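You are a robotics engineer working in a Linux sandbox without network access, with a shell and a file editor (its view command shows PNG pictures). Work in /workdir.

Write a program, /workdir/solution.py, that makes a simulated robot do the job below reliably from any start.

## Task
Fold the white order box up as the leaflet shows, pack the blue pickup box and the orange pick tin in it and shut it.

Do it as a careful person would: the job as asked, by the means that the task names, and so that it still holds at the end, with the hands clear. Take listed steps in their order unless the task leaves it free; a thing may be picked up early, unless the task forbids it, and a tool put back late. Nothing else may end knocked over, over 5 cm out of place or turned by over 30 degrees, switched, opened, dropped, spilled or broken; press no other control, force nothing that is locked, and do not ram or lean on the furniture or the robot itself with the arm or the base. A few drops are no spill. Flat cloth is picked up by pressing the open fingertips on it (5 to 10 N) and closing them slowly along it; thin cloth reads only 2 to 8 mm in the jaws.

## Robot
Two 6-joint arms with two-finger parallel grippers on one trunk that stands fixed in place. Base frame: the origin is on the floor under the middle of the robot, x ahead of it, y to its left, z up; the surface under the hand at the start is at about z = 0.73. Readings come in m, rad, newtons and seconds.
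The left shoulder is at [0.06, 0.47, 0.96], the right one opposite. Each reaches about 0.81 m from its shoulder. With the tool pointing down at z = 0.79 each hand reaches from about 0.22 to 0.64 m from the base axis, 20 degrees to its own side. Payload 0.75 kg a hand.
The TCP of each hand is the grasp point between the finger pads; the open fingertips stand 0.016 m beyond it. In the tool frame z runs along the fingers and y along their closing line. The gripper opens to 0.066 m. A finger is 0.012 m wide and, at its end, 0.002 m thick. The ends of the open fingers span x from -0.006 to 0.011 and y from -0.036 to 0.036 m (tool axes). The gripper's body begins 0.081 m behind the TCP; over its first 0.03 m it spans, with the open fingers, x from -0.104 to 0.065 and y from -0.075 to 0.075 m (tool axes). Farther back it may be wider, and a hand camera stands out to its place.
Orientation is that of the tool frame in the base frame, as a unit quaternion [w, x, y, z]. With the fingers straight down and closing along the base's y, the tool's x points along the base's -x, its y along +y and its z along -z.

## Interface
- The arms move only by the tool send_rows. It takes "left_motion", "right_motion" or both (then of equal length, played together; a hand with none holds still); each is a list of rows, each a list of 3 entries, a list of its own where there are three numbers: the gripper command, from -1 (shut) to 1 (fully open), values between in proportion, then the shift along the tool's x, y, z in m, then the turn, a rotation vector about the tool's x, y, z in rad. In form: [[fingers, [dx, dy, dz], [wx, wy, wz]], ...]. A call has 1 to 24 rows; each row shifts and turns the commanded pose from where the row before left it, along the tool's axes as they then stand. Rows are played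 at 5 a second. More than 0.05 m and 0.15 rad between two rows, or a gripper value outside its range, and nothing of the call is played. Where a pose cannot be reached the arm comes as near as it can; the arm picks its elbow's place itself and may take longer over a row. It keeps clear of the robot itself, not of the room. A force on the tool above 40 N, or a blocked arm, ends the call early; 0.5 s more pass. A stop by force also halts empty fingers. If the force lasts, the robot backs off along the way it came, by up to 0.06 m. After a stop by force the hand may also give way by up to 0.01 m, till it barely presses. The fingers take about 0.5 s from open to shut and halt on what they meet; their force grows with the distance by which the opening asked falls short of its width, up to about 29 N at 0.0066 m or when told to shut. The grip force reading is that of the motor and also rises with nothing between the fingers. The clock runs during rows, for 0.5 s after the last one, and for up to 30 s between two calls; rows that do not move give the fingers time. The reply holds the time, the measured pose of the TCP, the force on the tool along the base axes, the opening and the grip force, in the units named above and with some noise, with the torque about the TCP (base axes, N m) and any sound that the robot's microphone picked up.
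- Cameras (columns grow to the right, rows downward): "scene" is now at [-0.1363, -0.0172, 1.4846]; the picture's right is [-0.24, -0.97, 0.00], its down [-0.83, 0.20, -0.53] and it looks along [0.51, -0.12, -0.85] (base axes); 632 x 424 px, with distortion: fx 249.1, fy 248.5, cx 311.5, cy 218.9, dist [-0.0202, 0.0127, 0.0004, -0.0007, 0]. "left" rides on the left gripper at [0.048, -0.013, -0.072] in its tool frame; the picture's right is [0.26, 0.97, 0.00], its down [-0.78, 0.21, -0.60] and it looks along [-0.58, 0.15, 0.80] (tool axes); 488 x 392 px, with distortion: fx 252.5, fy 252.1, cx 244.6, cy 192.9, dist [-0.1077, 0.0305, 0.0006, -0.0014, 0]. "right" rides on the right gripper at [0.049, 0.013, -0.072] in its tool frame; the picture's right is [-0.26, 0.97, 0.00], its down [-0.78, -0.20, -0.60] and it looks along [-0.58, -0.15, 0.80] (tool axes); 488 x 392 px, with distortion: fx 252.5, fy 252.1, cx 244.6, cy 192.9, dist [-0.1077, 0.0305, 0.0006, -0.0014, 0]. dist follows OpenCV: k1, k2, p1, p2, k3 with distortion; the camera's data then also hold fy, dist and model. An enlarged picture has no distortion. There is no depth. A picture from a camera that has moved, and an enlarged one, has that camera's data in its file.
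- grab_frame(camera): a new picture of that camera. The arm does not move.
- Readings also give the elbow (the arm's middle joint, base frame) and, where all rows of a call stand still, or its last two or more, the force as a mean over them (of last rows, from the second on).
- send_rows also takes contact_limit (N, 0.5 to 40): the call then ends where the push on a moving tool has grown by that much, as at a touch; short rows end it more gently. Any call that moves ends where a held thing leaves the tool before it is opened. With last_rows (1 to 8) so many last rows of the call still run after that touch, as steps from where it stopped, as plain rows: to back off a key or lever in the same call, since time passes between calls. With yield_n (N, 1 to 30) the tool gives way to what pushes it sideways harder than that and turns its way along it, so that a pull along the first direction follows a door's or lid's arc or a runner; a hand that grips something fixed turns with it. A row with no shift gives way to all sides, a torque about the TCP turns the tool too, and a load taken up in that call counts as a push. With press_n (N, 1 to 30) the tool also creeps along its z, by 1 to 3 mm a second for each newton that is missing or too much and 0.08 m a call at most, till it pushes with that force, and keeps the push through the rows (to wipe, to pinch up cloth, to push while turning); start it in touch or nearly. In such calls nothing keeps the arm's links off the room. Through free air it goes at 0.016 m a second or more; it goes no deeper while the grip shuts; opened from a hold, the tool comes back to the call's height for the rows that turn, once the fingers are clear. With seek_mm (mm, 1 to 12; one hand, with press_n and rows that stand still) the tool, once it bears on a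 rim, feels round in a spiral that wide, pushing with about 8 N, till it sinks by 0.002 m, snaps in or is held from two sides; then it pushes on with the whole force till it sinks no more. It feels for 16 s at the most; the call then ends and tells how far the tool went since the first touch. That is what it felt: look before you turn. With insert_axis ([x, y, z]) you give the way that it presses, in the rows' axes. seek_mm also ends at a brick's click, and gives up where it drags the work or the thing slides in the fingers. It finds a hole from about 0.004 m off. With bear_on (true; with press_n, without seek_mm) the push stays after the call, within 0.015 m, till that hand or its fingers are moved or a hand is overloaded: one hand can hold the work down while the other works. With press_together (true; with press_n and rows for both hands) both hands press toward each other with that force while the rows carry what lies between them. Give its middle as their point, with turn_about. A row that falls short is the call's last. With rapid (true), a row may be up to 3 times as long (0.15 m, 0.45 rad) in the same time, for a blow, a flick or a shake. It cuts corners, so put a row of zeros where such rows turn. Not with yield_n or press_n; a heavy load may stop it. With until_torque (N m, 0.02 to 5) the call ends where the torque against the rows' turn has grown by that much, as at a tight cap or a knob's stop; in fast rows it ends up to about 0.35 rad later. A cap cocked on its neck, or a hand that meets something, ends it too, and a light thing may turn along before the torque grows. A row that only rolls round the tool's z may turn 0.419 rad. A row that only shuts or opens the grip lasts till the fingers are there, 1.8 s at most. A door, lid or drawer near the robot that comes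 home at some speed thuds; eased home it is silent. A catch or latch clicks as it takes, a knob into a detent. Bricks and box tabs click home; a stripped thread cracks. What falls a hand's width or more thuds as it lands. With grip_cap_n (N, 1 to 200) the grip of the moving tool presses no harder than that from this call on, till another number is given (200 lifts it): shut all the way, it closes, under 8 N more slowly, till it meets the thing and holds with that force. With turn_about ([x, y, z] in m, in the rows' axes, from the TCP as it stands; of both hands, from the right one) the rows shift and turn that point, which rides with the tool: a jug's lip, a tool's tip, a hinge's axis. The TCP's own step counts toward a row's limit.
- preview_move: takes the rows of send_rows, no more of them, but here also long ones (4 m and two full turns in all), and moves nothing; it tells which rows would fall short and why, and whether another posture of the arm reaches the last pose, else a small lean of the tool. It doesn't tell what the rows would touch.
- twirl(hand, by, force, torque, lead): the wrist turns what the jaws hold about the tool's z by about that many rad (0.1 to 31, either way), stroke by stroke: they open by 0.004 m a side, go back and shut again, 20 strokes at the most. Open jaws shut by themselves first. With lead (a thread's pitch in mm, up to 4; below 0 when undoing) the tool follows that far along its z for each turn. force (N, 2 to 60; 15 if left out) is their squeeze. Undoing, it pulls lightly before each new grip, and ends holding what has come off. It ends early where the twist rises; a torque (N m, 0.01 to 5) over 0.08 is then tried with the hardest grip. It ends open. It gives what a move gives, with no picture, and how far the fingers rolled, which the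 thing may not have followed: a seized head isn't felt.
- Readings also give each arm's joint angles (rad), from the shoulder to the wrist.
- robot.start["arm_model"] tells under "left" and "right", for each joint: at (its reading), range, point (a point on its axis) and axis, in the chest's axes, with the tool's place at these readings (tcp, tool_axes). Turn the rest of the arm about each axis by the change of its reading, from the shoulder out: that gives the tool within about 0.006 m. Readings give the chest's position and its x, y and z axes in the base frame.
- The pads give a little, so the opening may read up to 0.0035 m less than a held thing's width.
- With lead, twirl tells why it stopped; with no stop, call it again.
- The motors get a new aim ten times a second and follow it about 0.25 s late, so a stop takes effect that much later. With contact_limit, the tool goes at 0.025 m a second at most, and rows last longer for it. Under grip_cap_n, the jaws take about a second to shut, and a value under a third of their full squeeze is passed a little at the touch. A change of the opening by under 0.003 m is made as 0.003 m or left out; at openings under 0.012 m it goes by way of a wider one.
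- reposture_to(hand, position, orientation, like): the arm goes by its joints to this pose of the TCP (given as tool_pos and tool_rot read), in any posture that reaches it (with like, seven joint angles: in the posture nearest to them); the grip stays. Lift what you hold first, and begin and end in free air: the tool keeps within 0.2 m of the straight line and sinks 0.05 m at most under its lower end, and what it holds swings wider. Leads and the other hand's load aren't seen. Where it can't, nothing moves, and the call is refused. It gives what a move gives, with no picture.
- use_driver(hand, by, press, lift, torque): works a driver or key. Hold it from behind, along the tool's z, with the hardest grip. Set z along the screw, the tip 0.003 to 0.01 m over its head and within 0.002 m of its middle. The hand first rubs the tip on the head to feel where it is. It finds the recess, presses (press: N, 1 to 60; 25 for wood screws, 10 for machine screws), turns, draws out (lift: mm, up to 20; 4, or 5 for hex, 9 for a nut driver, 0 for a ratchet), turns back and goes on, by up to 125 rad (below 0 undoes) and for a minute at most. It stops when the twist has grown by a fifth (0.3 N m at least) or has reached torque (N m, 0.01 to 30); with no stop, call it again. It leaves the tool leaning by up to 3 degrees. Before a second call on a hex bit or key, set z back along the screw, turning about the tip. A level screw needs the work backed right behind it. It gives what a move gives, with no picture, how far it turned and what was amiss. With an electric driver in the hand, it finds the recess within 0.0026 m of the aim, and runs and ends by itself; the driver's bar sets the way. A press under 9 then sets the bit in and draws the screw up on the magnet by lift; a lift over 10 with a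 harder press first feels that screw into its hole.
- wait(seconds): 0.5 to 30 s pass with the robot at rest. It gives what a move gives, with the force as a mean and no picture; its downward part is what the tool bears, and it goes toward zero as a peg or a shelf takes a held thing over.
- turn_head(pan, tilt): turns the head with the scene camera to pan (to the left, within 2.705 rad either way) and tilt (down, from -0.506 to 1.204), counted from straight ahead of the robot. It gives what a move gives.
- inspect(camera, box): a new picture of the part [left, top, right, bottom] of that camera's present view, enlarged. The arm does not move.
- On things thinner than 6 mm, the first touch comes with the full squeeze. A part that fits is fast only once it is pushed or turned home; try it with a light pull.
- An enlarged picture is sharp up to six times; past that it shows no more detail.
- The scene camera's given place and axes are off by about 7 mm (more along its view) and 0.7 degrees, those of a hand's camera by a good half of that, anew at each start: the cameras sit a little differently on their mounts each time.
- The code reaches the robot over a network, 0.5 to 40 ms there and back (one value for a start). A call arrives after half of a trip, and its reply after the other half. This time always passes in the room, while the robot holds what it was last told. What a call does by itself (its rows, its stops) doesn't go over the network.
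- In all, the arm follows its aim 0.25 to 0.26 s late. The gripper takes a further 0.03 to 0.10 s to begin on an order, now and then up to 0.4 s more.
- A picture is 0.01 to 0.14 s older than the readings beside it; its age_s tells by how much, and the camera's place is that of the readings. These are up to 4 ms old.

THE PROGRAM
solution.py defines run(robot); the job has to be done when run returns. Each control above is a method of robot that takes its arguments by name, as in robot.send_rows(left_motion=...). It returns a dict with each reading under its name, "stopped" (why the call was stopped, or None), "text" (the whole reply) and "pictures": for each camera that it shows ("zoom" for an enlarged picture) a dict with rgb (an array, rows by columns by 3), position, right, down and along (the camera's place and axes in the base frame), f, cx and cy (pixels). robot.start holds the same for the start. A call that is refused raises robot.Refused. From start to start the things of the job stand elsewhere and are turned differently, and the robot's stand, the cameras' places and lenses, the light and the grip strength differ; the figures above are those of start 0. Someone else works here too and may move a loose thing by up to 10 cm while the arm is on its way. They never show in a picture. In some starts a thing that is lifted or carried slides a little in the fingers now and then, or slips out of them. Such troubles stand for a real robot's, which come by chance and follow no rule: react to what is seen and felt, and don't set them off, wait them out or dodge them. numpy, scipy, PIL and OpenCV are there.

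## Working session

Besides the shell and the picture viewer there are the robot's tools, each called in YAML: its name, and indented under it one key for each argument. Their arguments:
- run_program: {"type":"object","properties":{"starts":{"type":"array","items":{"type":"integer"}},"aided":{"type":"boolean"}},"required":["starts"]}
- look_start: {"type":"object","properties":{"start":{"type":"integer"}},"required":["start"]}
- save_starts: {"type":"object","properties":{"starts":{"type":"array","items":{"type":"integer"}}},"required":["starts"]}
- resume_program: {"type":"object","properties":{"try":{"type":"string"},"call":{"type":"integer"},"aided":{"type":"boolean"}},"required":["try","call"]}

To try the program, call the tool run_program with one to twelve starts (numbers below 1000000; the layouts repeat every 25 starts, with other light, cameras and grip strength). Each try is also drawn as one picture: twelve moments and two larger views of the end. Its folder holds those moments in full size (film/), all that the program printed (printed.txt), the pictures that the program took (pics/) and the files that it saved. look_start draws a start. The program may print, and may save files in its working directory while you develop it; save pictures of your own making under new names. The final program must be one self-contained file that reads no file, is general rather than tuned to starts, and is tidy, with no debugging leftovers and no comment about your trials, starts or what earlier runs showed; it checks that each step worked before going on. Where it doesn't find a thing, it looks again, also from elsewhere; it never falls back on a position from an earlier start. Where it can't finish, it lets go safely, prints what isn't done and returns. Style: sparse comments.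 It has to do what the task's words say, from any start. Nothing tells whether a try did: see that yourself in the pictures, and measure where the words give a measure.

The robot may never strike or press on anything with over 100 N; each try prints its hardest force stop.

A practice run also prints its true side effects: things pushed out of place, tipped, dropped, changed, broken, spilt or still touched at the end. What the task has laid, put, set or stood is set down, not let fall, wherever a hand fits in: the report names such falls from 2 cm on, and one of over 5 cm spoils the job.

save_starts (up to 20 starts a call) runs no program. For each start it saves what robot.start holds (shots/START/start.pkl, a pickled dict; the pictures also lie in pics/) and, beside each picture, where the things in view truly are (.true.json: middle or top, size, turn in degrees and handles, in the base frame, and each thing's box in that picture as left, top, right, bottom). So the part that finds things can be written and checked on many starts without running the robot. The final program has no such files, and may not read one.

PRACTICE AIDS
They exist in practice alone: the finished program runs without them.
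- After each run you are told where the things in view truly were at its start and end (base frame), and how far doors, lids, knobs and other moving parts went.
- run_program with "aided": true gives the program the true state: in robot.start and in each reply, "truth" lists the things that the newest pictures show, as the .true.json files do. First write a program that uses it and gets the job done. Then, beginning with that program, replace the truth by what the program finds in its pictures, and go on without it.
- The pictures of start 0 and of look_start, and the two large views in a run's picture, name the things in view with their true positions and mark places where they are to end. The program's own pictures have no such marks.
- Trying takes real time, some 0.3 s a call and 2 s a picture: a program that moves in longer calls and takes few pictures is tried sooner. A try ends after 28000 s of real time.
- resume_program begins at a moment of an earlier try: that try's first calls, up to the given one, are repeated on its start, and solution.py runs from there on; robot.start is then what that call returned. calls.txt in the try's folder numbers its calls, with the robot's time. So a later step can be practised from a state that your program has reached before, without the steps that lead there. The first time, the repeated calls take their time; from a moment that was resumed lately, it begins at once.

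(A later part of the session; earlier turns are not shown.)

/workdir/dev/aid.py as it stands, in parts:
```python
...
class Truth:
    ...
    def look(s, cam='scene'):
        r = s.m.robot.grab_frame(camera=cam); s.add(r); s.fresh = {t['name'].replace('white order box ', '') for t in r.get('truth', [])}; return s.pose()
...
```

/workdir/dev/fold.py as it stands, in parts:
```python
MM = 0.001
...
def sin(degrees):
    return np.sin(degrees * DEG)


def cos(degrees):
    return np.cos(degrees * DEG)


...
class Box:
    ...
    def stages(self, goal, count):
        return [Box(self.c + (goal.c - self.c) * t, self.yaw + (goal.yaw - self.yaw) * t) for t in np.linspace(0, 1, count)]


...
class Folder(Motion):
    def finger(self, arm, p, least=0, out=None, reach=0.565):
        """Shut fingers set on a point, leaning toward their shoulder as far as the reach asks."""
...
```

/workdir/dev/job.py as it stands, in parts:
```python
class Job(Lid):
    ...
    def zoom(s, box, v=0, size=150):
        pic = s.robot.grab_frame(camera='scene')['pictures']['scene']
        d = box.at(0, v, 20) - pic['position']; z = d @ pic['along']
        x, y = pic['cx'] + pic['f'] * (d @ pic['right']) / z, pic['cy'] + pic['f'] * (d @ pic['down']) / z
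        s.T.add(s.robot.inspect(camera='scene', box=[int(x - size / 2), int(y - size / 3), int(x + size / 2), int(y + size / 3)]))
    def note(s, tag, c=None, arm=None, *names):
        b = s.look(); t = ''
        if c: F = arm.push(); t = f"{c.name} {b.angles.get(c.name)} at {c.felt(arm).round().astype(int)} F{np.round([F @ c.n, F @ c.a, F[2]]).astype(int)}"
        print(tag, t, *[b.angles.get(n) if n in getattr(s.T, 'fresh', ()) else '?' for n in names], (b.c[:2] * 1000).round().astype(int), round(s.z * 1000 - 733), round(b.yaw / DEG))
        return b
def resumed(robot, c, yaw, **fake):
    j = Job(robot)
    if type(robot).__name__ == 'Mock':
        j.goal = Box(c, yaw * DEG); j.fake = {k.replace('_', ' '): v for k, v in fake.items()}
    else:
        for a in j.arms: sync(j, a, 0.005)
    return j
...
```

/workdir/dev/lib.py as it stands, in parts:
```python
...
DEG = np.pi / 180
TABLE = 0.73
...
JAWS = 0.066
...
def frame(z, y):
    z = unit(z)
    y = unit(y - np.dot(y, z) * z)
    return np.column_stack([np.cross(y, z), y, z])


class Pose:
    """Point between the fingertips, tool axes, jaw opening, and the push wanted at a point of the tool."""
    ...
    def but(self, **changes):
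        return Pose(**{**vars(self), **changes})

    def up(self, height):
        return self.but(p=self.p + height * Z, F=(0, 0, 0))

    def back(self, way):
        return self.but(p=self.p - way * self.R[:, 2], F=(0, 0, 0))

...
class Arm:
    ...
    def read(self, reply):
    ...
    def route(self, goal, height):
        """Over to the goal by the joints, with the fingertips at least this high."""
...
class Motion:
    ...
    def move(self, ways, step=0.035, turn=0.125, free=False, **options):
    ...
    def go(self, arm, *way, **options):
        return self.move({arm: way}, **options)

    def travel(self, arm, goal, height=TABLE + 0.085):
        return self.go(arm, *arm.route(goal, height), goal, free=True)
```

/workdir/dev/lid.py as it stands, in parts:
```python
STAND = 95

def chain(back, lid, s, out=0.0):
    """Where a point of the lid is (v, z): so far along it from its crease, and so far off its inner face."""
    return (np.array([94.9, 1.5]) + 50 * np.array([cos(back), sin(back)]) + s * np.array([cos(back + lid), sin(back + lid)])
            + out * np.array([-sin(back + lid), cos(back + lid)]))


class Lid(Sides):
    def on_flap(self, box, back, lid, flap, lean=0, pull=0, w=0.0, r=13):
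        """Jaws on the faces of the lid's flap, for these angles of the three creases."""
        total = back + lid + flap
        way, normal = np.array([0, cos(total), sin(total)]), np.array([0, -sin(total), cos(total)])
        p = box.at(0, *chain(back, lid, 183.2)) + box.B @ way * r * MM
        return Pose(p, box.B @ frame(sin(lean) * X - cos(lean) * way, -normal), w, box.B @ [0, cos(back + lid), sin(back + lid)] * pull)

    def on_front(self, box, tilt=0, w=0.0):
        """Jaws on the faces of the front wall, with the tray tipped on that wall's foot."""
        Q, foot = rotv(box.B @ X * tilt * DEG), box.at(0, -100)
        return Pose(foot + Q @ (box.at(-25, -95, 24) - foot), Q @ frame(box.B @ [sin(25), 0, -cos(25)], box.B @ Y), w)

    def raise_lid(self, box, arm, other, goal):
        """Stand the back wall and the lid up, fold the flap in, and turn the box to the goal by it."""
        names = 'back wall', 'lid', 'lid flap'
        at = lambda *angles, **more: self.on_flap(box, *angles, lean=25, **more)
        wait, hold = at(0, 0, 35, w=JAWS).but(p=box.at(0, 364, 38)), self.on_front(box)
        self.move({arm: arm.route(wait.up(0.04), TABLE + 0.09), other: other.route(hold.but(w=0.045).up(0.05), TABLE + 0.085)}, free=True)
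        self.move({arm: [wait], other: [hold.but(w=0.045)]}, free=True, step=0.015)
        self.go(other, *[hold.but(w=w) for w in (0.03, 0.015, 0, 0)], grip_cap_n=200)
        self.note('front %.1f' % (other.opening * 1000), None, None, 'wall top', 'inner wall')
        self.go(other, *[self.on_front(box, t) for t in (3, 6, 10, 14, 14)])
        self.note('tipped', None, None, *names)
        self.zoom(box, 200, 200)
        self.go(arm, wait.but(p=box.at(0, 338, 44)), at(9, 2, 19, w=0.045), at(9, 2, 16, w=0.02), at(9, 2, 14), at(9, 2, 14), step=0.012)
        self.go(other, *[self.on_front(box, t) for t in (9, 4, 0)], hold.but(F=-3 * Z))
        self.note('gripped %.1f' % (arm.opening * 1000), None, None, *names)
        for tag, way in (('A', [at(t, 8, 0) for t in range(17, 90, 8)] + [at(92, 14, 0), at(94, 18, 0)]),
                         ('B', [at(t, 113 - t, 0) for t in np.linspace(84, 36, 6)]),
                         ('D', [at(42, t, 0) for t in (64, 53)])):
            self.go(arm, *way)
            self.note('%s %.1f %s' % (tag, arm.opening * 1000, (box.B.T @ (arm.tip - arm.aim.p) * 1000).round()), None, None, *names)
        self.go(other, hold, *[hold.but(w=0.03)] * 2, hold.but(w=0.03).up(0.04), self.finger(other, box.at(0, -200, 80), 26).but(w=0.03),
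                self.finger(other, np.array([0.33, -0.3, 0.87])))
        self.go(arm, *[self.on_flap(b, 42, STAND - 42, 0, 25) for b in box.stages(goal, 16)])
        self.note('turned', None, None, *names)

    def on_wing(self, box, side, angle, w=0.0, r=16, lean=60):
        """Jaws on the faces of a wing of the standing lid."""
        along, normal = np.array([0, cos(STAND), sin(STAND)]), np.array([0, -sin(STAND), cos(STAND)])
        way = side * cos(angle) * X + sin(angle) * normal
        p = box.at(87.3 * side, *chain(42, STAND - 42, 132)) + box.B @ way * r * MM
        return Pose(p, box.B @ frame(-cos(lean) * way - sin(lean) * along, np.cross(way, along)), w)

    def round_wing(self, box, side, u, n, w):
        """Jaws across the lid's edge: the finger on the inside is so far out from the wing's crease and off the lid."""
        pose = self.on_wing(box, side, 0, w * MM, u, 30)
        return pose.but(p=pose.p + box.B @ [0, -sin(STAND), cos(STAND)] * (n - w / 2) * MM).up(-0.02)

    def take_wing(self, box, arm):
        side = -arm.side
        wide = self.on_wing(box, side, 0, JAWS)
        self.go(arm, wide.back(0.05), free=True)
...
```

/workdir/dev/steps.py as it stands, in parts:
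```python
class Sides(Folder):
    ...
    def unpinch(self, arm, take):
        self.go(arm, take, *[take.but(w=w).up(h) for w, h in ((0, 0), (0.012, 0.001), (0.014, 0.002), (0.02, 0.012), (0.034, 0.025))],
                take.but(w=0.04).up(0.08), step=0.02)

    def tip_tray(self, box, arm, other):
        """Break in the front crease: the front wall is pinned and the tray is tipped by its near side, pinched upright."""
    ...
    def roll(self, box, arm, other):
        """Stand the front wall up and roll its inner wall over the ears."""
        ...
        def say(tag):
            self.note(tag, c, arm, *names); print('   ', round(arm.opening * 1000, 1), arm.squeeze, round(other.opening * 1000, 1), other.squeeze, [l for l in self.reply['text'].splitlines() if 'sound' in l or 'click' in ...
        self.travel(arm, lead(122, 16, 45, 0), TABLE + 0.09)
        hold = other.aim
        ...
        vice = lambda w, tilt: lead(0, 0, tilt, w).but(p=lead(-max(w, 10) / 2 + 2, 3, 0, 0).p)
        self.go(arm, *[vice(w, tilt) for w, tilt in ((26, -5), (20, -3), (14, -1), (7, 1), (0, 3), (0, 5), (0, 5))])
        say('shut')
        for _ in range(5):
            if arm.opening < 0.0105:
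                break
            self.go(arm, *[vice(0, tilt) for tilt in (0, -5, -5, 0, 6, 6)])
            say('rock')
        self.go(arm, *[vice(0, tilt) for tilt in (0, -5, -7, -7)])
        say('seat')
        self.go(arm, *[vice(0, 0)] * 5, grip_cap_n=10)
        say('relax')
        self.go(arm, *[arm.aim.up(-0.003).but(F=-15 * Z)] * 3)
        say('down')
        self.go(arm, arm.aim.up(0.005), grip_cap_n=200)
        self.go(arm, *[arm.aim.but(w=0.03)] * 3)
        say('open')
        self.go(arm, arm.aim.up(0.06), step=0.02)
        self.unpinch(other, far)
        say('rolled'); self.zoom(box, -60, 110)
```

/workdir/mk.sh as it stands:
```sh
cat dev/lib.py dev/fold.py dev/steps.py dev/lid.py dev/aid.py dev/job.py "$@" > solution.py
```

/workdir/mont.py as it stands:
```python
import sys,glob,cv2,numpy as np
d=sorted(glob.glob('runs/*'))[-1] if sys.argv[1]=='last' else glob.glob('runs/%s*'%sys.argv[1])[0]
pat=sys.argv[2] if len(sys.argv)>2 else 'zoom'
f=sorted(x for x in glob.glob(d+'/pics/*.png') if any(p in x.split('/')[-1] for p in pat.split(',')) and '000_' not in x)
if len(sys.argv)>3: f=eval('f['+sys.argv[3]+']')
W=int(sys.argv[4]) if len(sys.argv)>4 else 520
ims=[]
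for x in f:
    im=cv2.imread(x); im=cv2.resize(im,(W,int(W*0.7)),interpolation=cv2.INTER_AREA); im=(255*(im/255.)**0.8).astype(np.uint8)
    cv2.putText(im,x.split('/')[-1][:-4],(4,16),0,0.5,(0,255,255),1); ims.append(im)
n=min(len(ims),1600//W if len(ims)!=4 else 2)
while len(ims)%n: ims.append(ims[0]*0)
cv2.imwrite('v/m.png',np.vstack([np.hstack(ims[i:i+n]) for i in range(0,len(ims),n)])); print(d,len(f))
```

resume_program:
  try: "055_start10"
  call: 232
  aided: true

```text
start 10: the program ran to its end; ended at 310 s after 113 calls; force stops 0; side effects: none; picture: runs/056_start10/film.png
truly, at the start (base frame, m): white order box middle [0.447, 0.113, 0.731], turned 2.0 degrees; blue pickup box middle [0.499, -0.257, 0.749], turned -179.0 degrees; white order box inside top [0.447, 0.115, 0.733], turned 2.0 degrees; orange pick tin middle [0.501, -0.17, 0.747], turned 173.0 degrees; white order box left side middle [0.33, 0.109, 0.731], turned to 0.0 degrees (shut 90.0, open 0.0); white order box inner wall middle [0.453, -0.065, 0.731], turned to 0.0 degrees (shut 90.0, open 0.0); order board middle [0.5, -0.215, 0.734], turned 178.0 degrees; white order box wall top middle [0.452, -0.037, 0.731], turned to -0.0 degrees (shut 90.0, open 0.0); white order box left front ear middle [0.335, -0.013, 0.731], turned to -0.0 degrees (shut 90.0, open 0.0); white order box left back ear middle [0.326, 0.23, 0.731], turned to 0.0 degrees (shut 90.0, open 0.0); white order box front wall middle [0.451, -0.009, 0.731], turned to -0.0 degrees (shut 90.0, open 0.0); white order box back wall middle [0.443, 0.235, 0.731], turned to -0.0 degrees (shut 90.0, open 0.0); white order box right front ear middle [0.568, -0.005, 0.731], turned to -0.0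 degrees (shut 90.0, open 0.0); white order box left lid wing middle [0.332, 0.351, 0.731], turned to 0.0 degrees (shut 90.0, open 0.0); white order box right side middle [0.564, 0.117, 0.731], turned to 0.0 degrees (shut 90.0, open 0.0); white order box lid middle [0.438, 0.351, 0.731], turned to 0.0 degrees (shut 90.0, open 0.0)
truly, at the end (base frame, m): white order box middle [0.35, 0.002, 0.731], turned -11.0 degrees; blue pickup box middle [0.499, -0.257, 0.749], turned -179.0 degrees; white order box inside top [0.35, 0.004, 0.733], turned -11.0 degrees; orange pick tin middle [0.501, -0.17, 0.747], turned 173.0 degrees; white order box lid flap middle [0.4, 0.258, 0.904], turned to 43.1 degrees (shut 90.0, open 0.0); white order box lid middle [0.389, 0.202, 0.813], turned to 37.3 degrees (shut 90.0, open 0.0); white order box left lid wing middle [0.292, 0.21, 0.827], turned to 61.4 degrees (shut 90.0, open 0.0); white order box right lid wing middle [0.491, 0.179, 0.821], turned to 22.8 degrees (shut 90.0, open 0.0); white order box wall top middle [0.332, -0.09, 0.782], turned to 79.0 degrees (shut 90.0, open 0.0); white order box left back ear middle [0.305, 0.107, 0.757], turned to 86.7 degrees (shut 90.0, open 0.0); order board middle [0.5, -0.215, 0.734], turned 178.0 degrees; white order box right back ear middle [0.431, 0.083, 0.757], turned to 87.5 degrees (shut 90.0, open 0.0); white order box front wall middle [0.332, -0.093, 0.757], turned to 89.5 degrees (shut 90.0, open 0.0); white order box inner wall middle [0.333, -0.086, 0.758], turned to 100.0 degrees (shut 90.0, open 0.0); white order box back wall middle [0.373, 0.121, 0.737], turned to 13.0 degrees (shut 90.0, open 0.0); white order box left side middle [0.26, 0.02, 0.757], turned to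 88.7 degrees (shut 90.0, open 0.0)
truly, parts that move: white order box left side turns from 90 (shut) to 0 (open) degrees: 0 at the start, 0 to 92 on the way, 88.7 at the end; white order box inner wall turns from 90 (shut) to 0 (open) degrees: 0 at the start, 0 to 110.1 on the way, 100 at the end; white order box wall top turns from 90 (shut) to 0 (open) degrees: -0 at the start, -0 to 97.5 on the way, 79 at the end; white order box left front ear turns from 90 (shut) to 0 (open) degrees: -0 at the start, -0 to 90.2 on the way, 89.6 at the end; white order box left back ear turns from 90 (shut) to 0 (open) degrees: 0 at the start, 0 to 88 on the way, 86.7 at the end; white order box front wall turns from 90 (shut) to 0 (open) degrees: -0 at the start, -0.1 to 90.5 on the way, 89.5 at the end; white order box back wall turns from 90 (shut) to 0 (open) degrees: -0 at the start, -2.8 to 24 on the way, 13 at the end; white order box right front ear turns from 90 (shut) to 0 (open) degrees: -0 at the start, -0 to 122.4 on the way, 89.6 at the end
front 8.3  78.9 101.5 [395  86] 0 3
tipped  ? -3.9 0.0 [396  80] 22 3
gripped 2.9  ? 6.0 9.7 [397  82] 0 3
   heard: click, click
A 2.2 [ 3. 11. -5.]  ? 71.2 -2.2 [392  83] 0 5
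B 2.2 [1. 3. 3.]  ? 94.2 3.8 [392  83] 0 5
D 2.2 [-1.  1. -1.]  ? 75.0 1.0 [392  83] 0 5
turned  21.1 79.6 -6.2 [355  24] 0 -89
taken 2.2 [ 0. -0. -2.]  19.3 76.4 0.9 -0.1 [341  25] 0 -90
rolled 3.2 [-5. -1. -0.]  13.7 75.3 117.0 5.8 [323  -6] 1 -83
free 30.3 [ 0.  1. -2.]  16.2 78.7 61.6 3.7 [332  13] 1 -85
round 56.3 [-19.  14.  -6.]  17.4 77.4 61.7 4.9 [341   1] 0 -85
pinched 0.0 [ 0.  2. -3.]  18.6 77.1 61.5 5.4 [331   9] 1 -83
taken 1.8 [ 1.  2. -2.]  18.6 77.1 61.5 5.4 [331   9] 1 -83
rolled 1.9 [-5. -5. -0.]  14.4 79.2 61.5 131.3 [334 -10] 0 -84
free 29.8 [-2.  0.  1.]  21.9 63.1 61.5 67.4 [321 -23] 0 -77
round 56.3 [ 1.  0. -1.]  21.7 57.8 61.5 67.3 [310 -33] 0 -76
pinched 2.9 [-1.  1.  0.]  21.8 74.6 61.5 15.5 [335   9] 0 -82
left wing  21.2 75.5 61.5 10.7 -1.3 [335  22] 0 -86
flap  23.9 72.4 61.4 3.6 87.2 [355  34] 3 -92
right wing  23.4 69.7 61.4 22.8 49.4 [352  32] 2 -90
free  13.0 37.3 61.4 22.8 43.1 [350   4] 0 -11
```

```bash
cd /workdir && python mont.py last zoom -4: 760
```

```text
runs/056_start10 4
```

View /workdir/v/m.png

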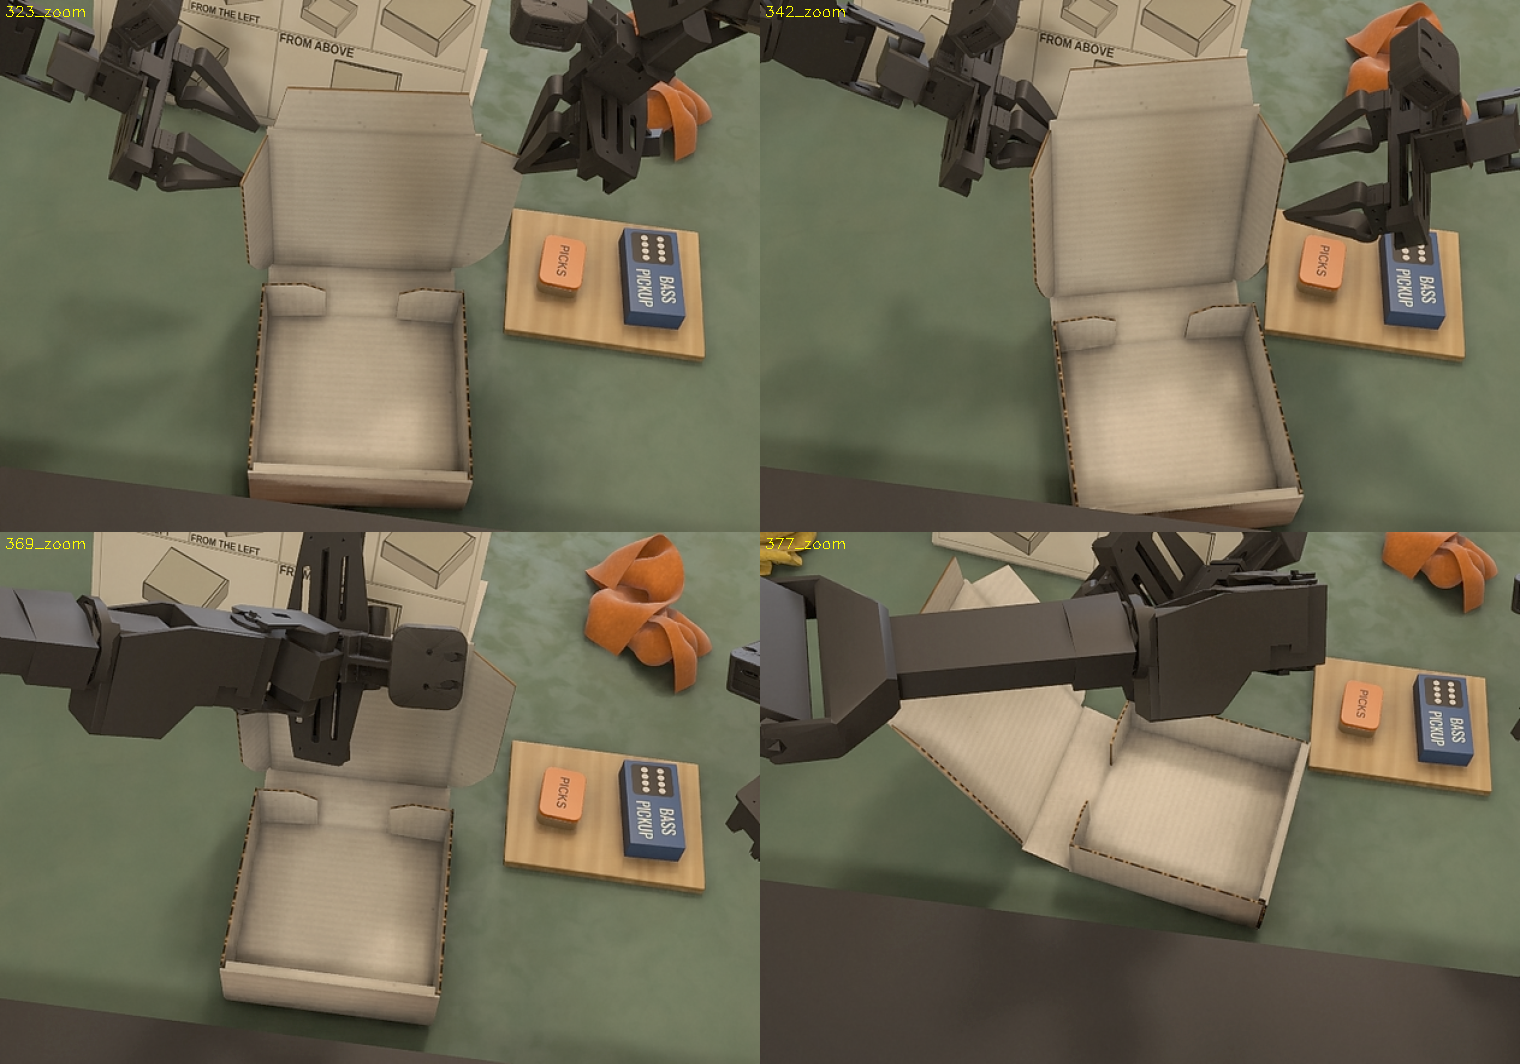

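```bash
cd /workdir
python - <<'E'
s=open('dev/steps.py').read()
i=s.index("        self.go(arm, *[vice(0, tilt) for tilt in (0, -5, -7, -7)])")
s=s[:i]+'''        self.go(arm, *[vice(0, 0)] * 5, grip_cap_n=10)
        self.go(arm, *[arm.aim.up(-0.003).but(F=-15 * Z)] * 3)
        say('down')
        top = arm.aim.but(p=arm.tip * [1, 1, 0] + Z * (TABLE + 0.054), w=0.004)
        self.go(arm, arm.aim.up(0.005), *[top.but(w=0.024).up(h) for h in (-0.044, -0.044, -0.02, 0.01)], *[top.up(0.01)] * 3, grip_cap_n=200)
        self.go(arm, top.up(0), *[top.but(F=-20 * Z)] * 3, step=0.005)
        say('pressed')
        self.go(arm, top.up(0), top.up(0.03))
        self.unpinch(other, far)
        say('rolled')
'''
s=s.replace("; print('   ', round(arm.opening * 1000, 1), arm.squeeze, round(other.opening * 1000, 1), other.squeeze, [l for l in self.reply['text'].splitlines() if 'sound' in l or 'click' in l])","")
s=s.replace("self.note(tag, c, arm, *names)\n        self.travel(arm, lead","self.note('%s %.1f' % (tag, arm.opening * 1000), None, None, *names)\n        self.travel(arm, lead")
open('dev/steps.py','w').write(s)

s=open('dev/lid.py').read()
i=s.index("    def raise_lid")
s=s[:i]+'''    def raise_lid(self, box, arm, other, goal):
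        """Stand the back wall and the lid up, and turn the box to the goal by the flap."""
        names = 'back wall', 'lid', 'lid flap'
        r = 4
        at = lambda *angles, **more: self.on_flap(box, *angles, lean=25, r=r, **more)
        wait, hold = at(0, 0, 35, w=JAWS).but(p=box.at(0, 362, 38)), self.on_front(box)
        self.move({arm: arm.route(wait.up(0.04), TABLE + 0.09), other: other.route(hold.but(w=0.045).up(0.05), TABLE + 0.085)}, free=True)
        self.move({arm: [wait], other: [hold.but(w=0.045)]}, free=True, step=0.015)
        self.go(other, *[hold.but(w=w) for w in (0.03, 0.015, 0, 0)], grip_cap_n=200)
        self.note('front %.1f' % (other.opening * 1000), None, None, 'wall top', 'inner wall')
        self.go(other, *[self.on_front(box, t) for t in (3, 6, 10, 14, 14)])
        self.go(arm, wait.but(p=box.at(0, 332, 44)), at(9, 2, 8, w=0.045))
        self.go(other, *[self.on_front(box, t) for t in (9, 4, 0, -3, -6)], self.on_front(box, -6).but(F=-3 * Z))
        self.go(arm, at(9, 2, 5, w=0.02), at(9, 2, 3), at(9, 2, 3))
        slip = (other.tip - other.aim.p) @ box.B @ Y
        box = Box(box.at(0, slip / MM), box.yaw)
        r += (arm.tip - at(9, 2, 3).p) @ box.B @ Y / MM + 4
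        self.note('gripped %.1f %.1f' % (arm.opening * 1000, r), None, None, *names)
        for tag, way in (('A', [at(t, 8, 0) for t in range(17, 90, 8)] + [at(92, 14, 0), at(92, 24, 0)]),
                         ('B', [at(92 - 52 * t, 24 + 62 * t, -12 * t) for t in np.linspace(0.15, 1, 7)]),
                         ('D', [at(44, t, 0) for t in (64, STAND - 44)])):
            self.go(arm, *way)
            self.note('%s %.1f %s' % (tag, arm.opening * 1000, (box.B.T @ (arm.tip - arm.aim.p) * 1000).round()), None, None, *names)
        self.go(other, hold, *[hold.but(w=0.03)] * 2, hold.but(w=0.03).up(0.04), self.finger(other, box.at(0, -200, 80), 26).but(w=0.03),
                self.finger(other, np.array([0.33, -0.3, 0.87])))
        self.go(arm, *[self.on_flap(b, 44, STAND - 44, 0, 25, r=r) for b in box.stages(goal, 16)])
        seen = self.note('turned', None, None, *names)
        self.go(arm, *[arm.aim.but(p=arm.aim.p + (goal.c - seen.c) * [0, 1, 0])] * 2)
        self.note('centred', None, None, *names)

    def on_lid(self, box, total, u, s, n):
        """A point by the standing lid, and the lid's axes: across it, along it and off its inner face."""
        L = box.B @ np.column_stack([X, [0, cos(total), sin(total)], [0, -sin(total), cos(total)]])
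        return box.at(0, *chain(44, 0, 0)) + L @ [u, s, n] * MM, L

    def on_wing(self, box, total, side, angle, w=0.0):
        """Jaws on the faces of a wing, from its upper end."""
        way = np.array([side * cos(angle), 0, sin(angle)])
        p, L = self.on_lid(box, total, *([87.3 * side, 140, 0] + 17 * way))
        return Pose(p, L @ frame(-cos(62) * way - sin(62) * Y, np.cross(way, Y)), w)

    def round_wing(self, box, total, side, u, n, w, tilt):
        """Jaws across the lid's edge, with the finger behind the lid so far out from the wing's crease and off the lid."""
        across, way = np.array([side * sin(tilt), 0, cos(tilt)]), np.array([side * cos(tilt), 0, -sin(tilt)])
        p, L = self.on_lid(box, total, *([(87.3 + u) * side, 110, n] + across * w / 2))
        return Pose(p, L @ frame(-cos(20) * way - sin(20) * Y, side * across), w * MM)

    def both(self, way, **options):
        return self.move({arm: way(-arm.side) for arm in self.arms}, **options)

    def fold_wings(self, box):
        """Roll the wings in, then pinch them flat on the lid, so that they spring back square."""
        left, right = self.arms
        names = 'back wall', 'lid', 'left lid wing', 'right lid wing'
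        say = lambda tag: self.note('%s %s' % (tag, [(round(a.opening * 1000), (box.B.T @ (a.tip - a.aim.p) * 1000).round().astype(int).tolist()) for a in self.arms]), None, None, *names)
        wing = lambda *more: self.on_wing(box, STAND, *more)
        self.go(right, *right.route(wing(1, 0, JAWS).back(0.05).up(0.02), TABLE + 0.2))
        for arm in (right, left):
            wide = wing(-arm.side, 0, JAWS)
            if arm is left:
                free = left.aim.but(w=0.04)
                self.go(left, free, free, free.back(0.052), wide.back(0.1))
            self.go(arm, wide.back(0.045), free=True)
            self.go(arm, wide, *[wide.but(w=w) for w in (0.04, 0.02, 0, 0)], step=0.02)
        say('taken')
        for a, b in (((0, 0), (60, 60)), ((60, 60), (142, 45)), ((142, 45), (70, 70)), ((70, 70), (60, 142)), ((60, 142), (68, 68))):
            self.both(lambda side: [wing(side, t) for t in np.linspace(a[side > 0], b[side > 0], 10)])
            say(b)
        self.both(lambda side: [self.on_wing(box, REST, side, 68, w).back(d) for w, d in ((0, 0), (0.02, 0), (0.03, 0), (0.03, 0.045))])
        box = say('free')
        self.zoom(box, 130, 200)
        at = lambda *more: self.round_wing(box, REST, *more)
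        self.both(lambda side: [at(side, 25, -28, 66, 25).up(0.07), at(side, 15, -28, 66, 25)], free=True)
        self.both(lambda side: [at(side, -10, -28, 66, 25), at(side, -10, -10, 54, 25), at(side, -10, 5, 44, 25), at(side, -10, 18, 40, 25)], step=0.015)
        say('backed')
        self.zoom(box, 130, 200)
        self.both(lambda side: [at(side, u, 18, w, t) for u, w, t in ((-12, 36, 17), (-14, 33, 8), (-18, 30, 0), (-23, 26, 0))])
        say('round')
        self.both(lambda side: [at(side, u, 18, w, 0) for u, w in ((-27, 20), (-29, 12), (-30, 0), (-30, 0), (-30, 0), (-30, 0))])
        say('pinched')
        self.zoom(box, 130, 200)
        self.both(lambda side: [at(side, u, n, w, 0) for u, n, w in ((-30, 14, 20), (-24, 14, 34), (-10, 14, 36), (5, 10, 40), (35, 5, 45))])
        say('rest')
        self.zoom(box, 130, 200)
'''
s=s.replace("STAND = 95","STAND, REST = 95, 84").replace("box.at(-25, -95, 24)","box.at(-40, -95, 24)")
open('dev/lid.py','w').write(s)
E
cat > dev/i5.py <<'E'
@guarded
def run(robot):
    j = resumed(robot, (0.395, 0.089), 0, left_side=72, right_side=72)
    box = j.look()
    j.tip_tray(box, j.left, j.right)
    j.roll(box, j.right, j.left)
    face = Box((0.34, 0.01), -90 * DEG)
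    box = j.look(); j.goal = face
    j.raise_lid(box, j.left, j.right, face)
    j.fold_wings(face)
E
sh mk.sh dev/i5.py && python mock.py 10 | cut -c1-200 | grep -E "UNR|TOO|Err|FAIL|line"
```

```text
UNR HANDS 16 ['roll:451'] 0.026
UNR HANDS 31 ['raise_lid:514'] 0.026
UNR HANDS 32 ['raise_lid:514'] 0.03
UNR HANDS 45 ['fold_wings:559', 'both:541'] 0.027
UNR HANDS 47 ['fold_wings:559', 'both:541'] 0.029
```

resume_program:
  try: "054_start10"
  call: 164
  aided: true

```text
start 10: the program ran to its end; ended at 266 s after 130 calls; force stops 0; side effects: none; picture: runs/057_start10/film.png
truly, at the start (base frame, m): white order box middle [0.447, 0.113, 0.731], turned 2.0 degrees; blue pickup box middle [0.499, -0.257, 0.749], turned -179.0 degrees; white order box inside top [0.447, 0.115, 0.733], turned 2.0 degrees; orange pick tin middle [0.501, -0.17, 0.747], turned 173.0 degrees; white order box left side middle [0.33, 0.109, 0.731], turned to 0.0 degrees (shut 90.0, open 0.0); white order box inner wall middle [0.453, -0.065, 0.731], turned to 0.0 degrees (shut 90.0, open 0.0); order board middle [0.5, -0.215, 0.734], turned 178.0 degrees; white order box wall top middle [0.452, -0.037, 0.731], turned to -0.0 degrees (shut 90.0, open 0.0); white order box left front ear middle [0.335, -0.013, 0.731], turned to -0.0 degrees (shut 90.0, open 0.0); white order box left back ear middle [0.326, 0.23, 0.731], turned to 0.0 degrees (shut 90.0, open 0.0); white order box front wall middle [0.451, -0.009, 0.731], turned to -0.0 degrees (shut 90.0, open 0.0); white order box back wall middle [0.443, 0.235, 0.731], turned to -0.0 degrees (shut 90.0, open 0.0); white order box right front ear middle [0.568, -0.005, 0.731], turned to -0.0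 degrees (shut 90.0, open 0.0); white order box left lid wing middle [0.332, 0.351, 0.731], turned to 0.0 degrees (shut 90.0, open 0.0); white order box right side middle [0.564, 0.117, 0.731], turned to 0.0 degrees (shut 90.0, open 0.0); white order box lid middle [0.438, 0.351, 0.731], turned to 0.0 degrees (shut 90.0, open 0.0)
truly, at the end (base frame, m): white order box middle [0.389, 0.087, 0.732], turned 8.0 degrees; blue pickup box middle [0.499, -0.257, 0.749], turned -179.0 degrees; white order box inside top [0.389, 0.089, 0.733], turned 8.0 degrees; orange pick tin middle [0.501, -0.17, 0.747], turned 173.0 degrees; white order box inner wall middle [0.409, -0.054, 0.772], turned to 53.0 degrees (shut 90.0, open 0.0); white order box right back ear middle [0.448, 0.191, 0.764], turned to 88.1 degrees (shut 90.0, open 0.0); white order box right side middle [0.488, 0.101, 0.755], turned to 71.2 degrees (shut 90.0, open 0.0); white order box right front ear middle [0.474, 0.0, 0.764], turned to 80.7 degrees (shut 90.0, open 0.0); white order box wall top middle [0.41, -0.059, 0.746], turned to 40.8 degrees (shut 90.0, open 0.0); white order box front wall middle [0.406, -0.033, 0.737], turned to 13.0 degrees (shut 90.0, open 0.0); white order box left front ear middle [0.331, -0.027, 0.764], turned to 65.9 degrees (shut 90.0, open 0.0); white order box left back ear middle [0.304, 0.17, 0.764], turned to 87.4 degrees (shut 90.0, open 0.0); white order box back wall middle [0.372, 0.208, 0.732], turned to -0.0 degrees (shut 90.0, open 0.0); order board middle [0.5, -0.215, 0.734], turned 178.0 degrees; white order box left side middle [0.291, 0.073, 0.755], turned to 71.6 degrees (shut 90.0, open 0.0); white order box right lid wing middle [0.461, 0.341, 0.732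], turned to 1.3 degrees (shut 90.0, open 0.0)
truly, parts that move: white order box left side turns from 90 (shut) to 0 (open) degrees: 0 at the start, 0 to 92 on the way, 71.6 at the end; white order box inner wall turns from 90 (shut) to 0 (open) degrees: 0 at the start, 0 to 111.3 on the way, 53 at the end; white order box wall top turns from 90 (shut) to 0 (open) degrees: -0 at the start, -0 to 97.5 on the way, 40.8 at the end; white order box left front ear turns from 90 (shut) to 0 (open) degrees: -0 at the start, -0 to 90.5 on the way, 65.9 at the end; white order box left back ear turns from 90 (shut) to 0 (open) degrees: 0 at the start, 0 to 88 on the way, 87.4 at the end; white order box front wall turns from 90 (shut) to 0 (open) degrees: -0 at the start, -0.1 to 90.5 on the way, 13 at the end; white order box back wall turns from 90 (shut) to 0 (open) degrees: -0 at the start, -2.8 to 2.4 on the way, -0 at the end; white order box right front ear turns from 90 (shut) to 0 (open) degrees: -0 at the start, -0 to 122.1 on the way, 80.7 at the end
gripped 11.7  87.8 -0.0 [398  93] 0 1
tipped  92.0 39.0 -2.8 [398  70] 62 1
under 0.0  1.3 0.0 92.0 69.8 88.3 88.7 [398  93] 0 1
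90 0.0  8.4 7.1 92.0 69.8 89.1 88.7 [399  95] 0 1
75 56.5  62.5 13.8 92.0 75.4 89.6 119.3 [399  95] 0 1
let go 56.4  65.7 12.1 90.2 76.8 90.5 121.6 [401  94] 0 0
far 56.3  76.2 9.6 88.6 91.5 89.7 89.7 [397  92] 0 2
120 42.1  97.5 39.1 90.0 91.5 89.6 89.6 [397  92] 0 2
150 32.9  96.7 57.6 90.0 91.5 89.5 89.6 [397  92] 0 2
shut 8.7  69.1 111.0 88.3 91.7 89.6 89.6 [398  92] 0 2
down 8.9  69.9 110.1 88.3 91.7 89.6 89.6 [398  90] 0 3
pressed 8.5  69.1 110.9 88.3 91.7 89.6 89.6 [395  87] 0 3
rolled 8.5  68.8 111.2 88.3 91.7 89.6 89.6 [389  88] 32 3
front 1.8  35.6 46.0 [383 142] 1 4
gripped 22.3 21.2  -0.0 0.0 0.2 [385 137] 1 4
A 0.0 [-3.  3. -4.]  -0.0 0.0 ? [385 137] 1 4
B 0.0 [-3.  2. -1.]  -0.0 0.0 ? [385 138] 1 4
D 0.0 [-1.  1.  1.]  -0.0 0.0 ? [385 138] 1 4
turned  -0.0 ? ? [389  89] 0 8
centred  -0.0 ? ? [389  89] 0 8
taken [(0, [1, 0, -1]), (0, [-4, -5, -5])]  -0.0 ? ? 1.3 [389  89] 0 8
(60, 60) [(0, [-3, -2, -3]), (0, [0, -6, -7])]  -0.0 0.0 ? ? [389  89] 0 8
(142, 45) [(0, [-2, -3, -5]), (0, [-1, -6, -5])]  -0.0 0.0 ? ? [389  89] 0 8
(70, 70) [(0, [-1, -1, -2]), (0, [0, -6, -7])]  -0.0 0.0 ? ? [389  89] 0 8
(60, 142) [(0, [0, -2, -2]), (0, [-1, -6, -9])]  -0.0 0.0 ? ? [389  89] 0 8
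(68, 68) [(0, [-3, -3, -3]), (0, [-2, -6, -5])]  -0.0 0.0 ? ? [389  89] 0 8
free [(30, [-2, -3, -5]), (30, [-1, -4, -5])]  -0.0 ? ? 1.3 [389  89] 0 8
FAILED right hand would fall short: row 12, 13, 14, 15, 16, 17, 18, 19, 20, 21, 22, 23, 24 (row 12: joint 5 at its end (1 is at the shoulder); short by 0.005 m and 0.07 rad; no clear posture reaches the last pose from here; it does with  ['run:648', 'fold_wings:565', 'both:541']
```

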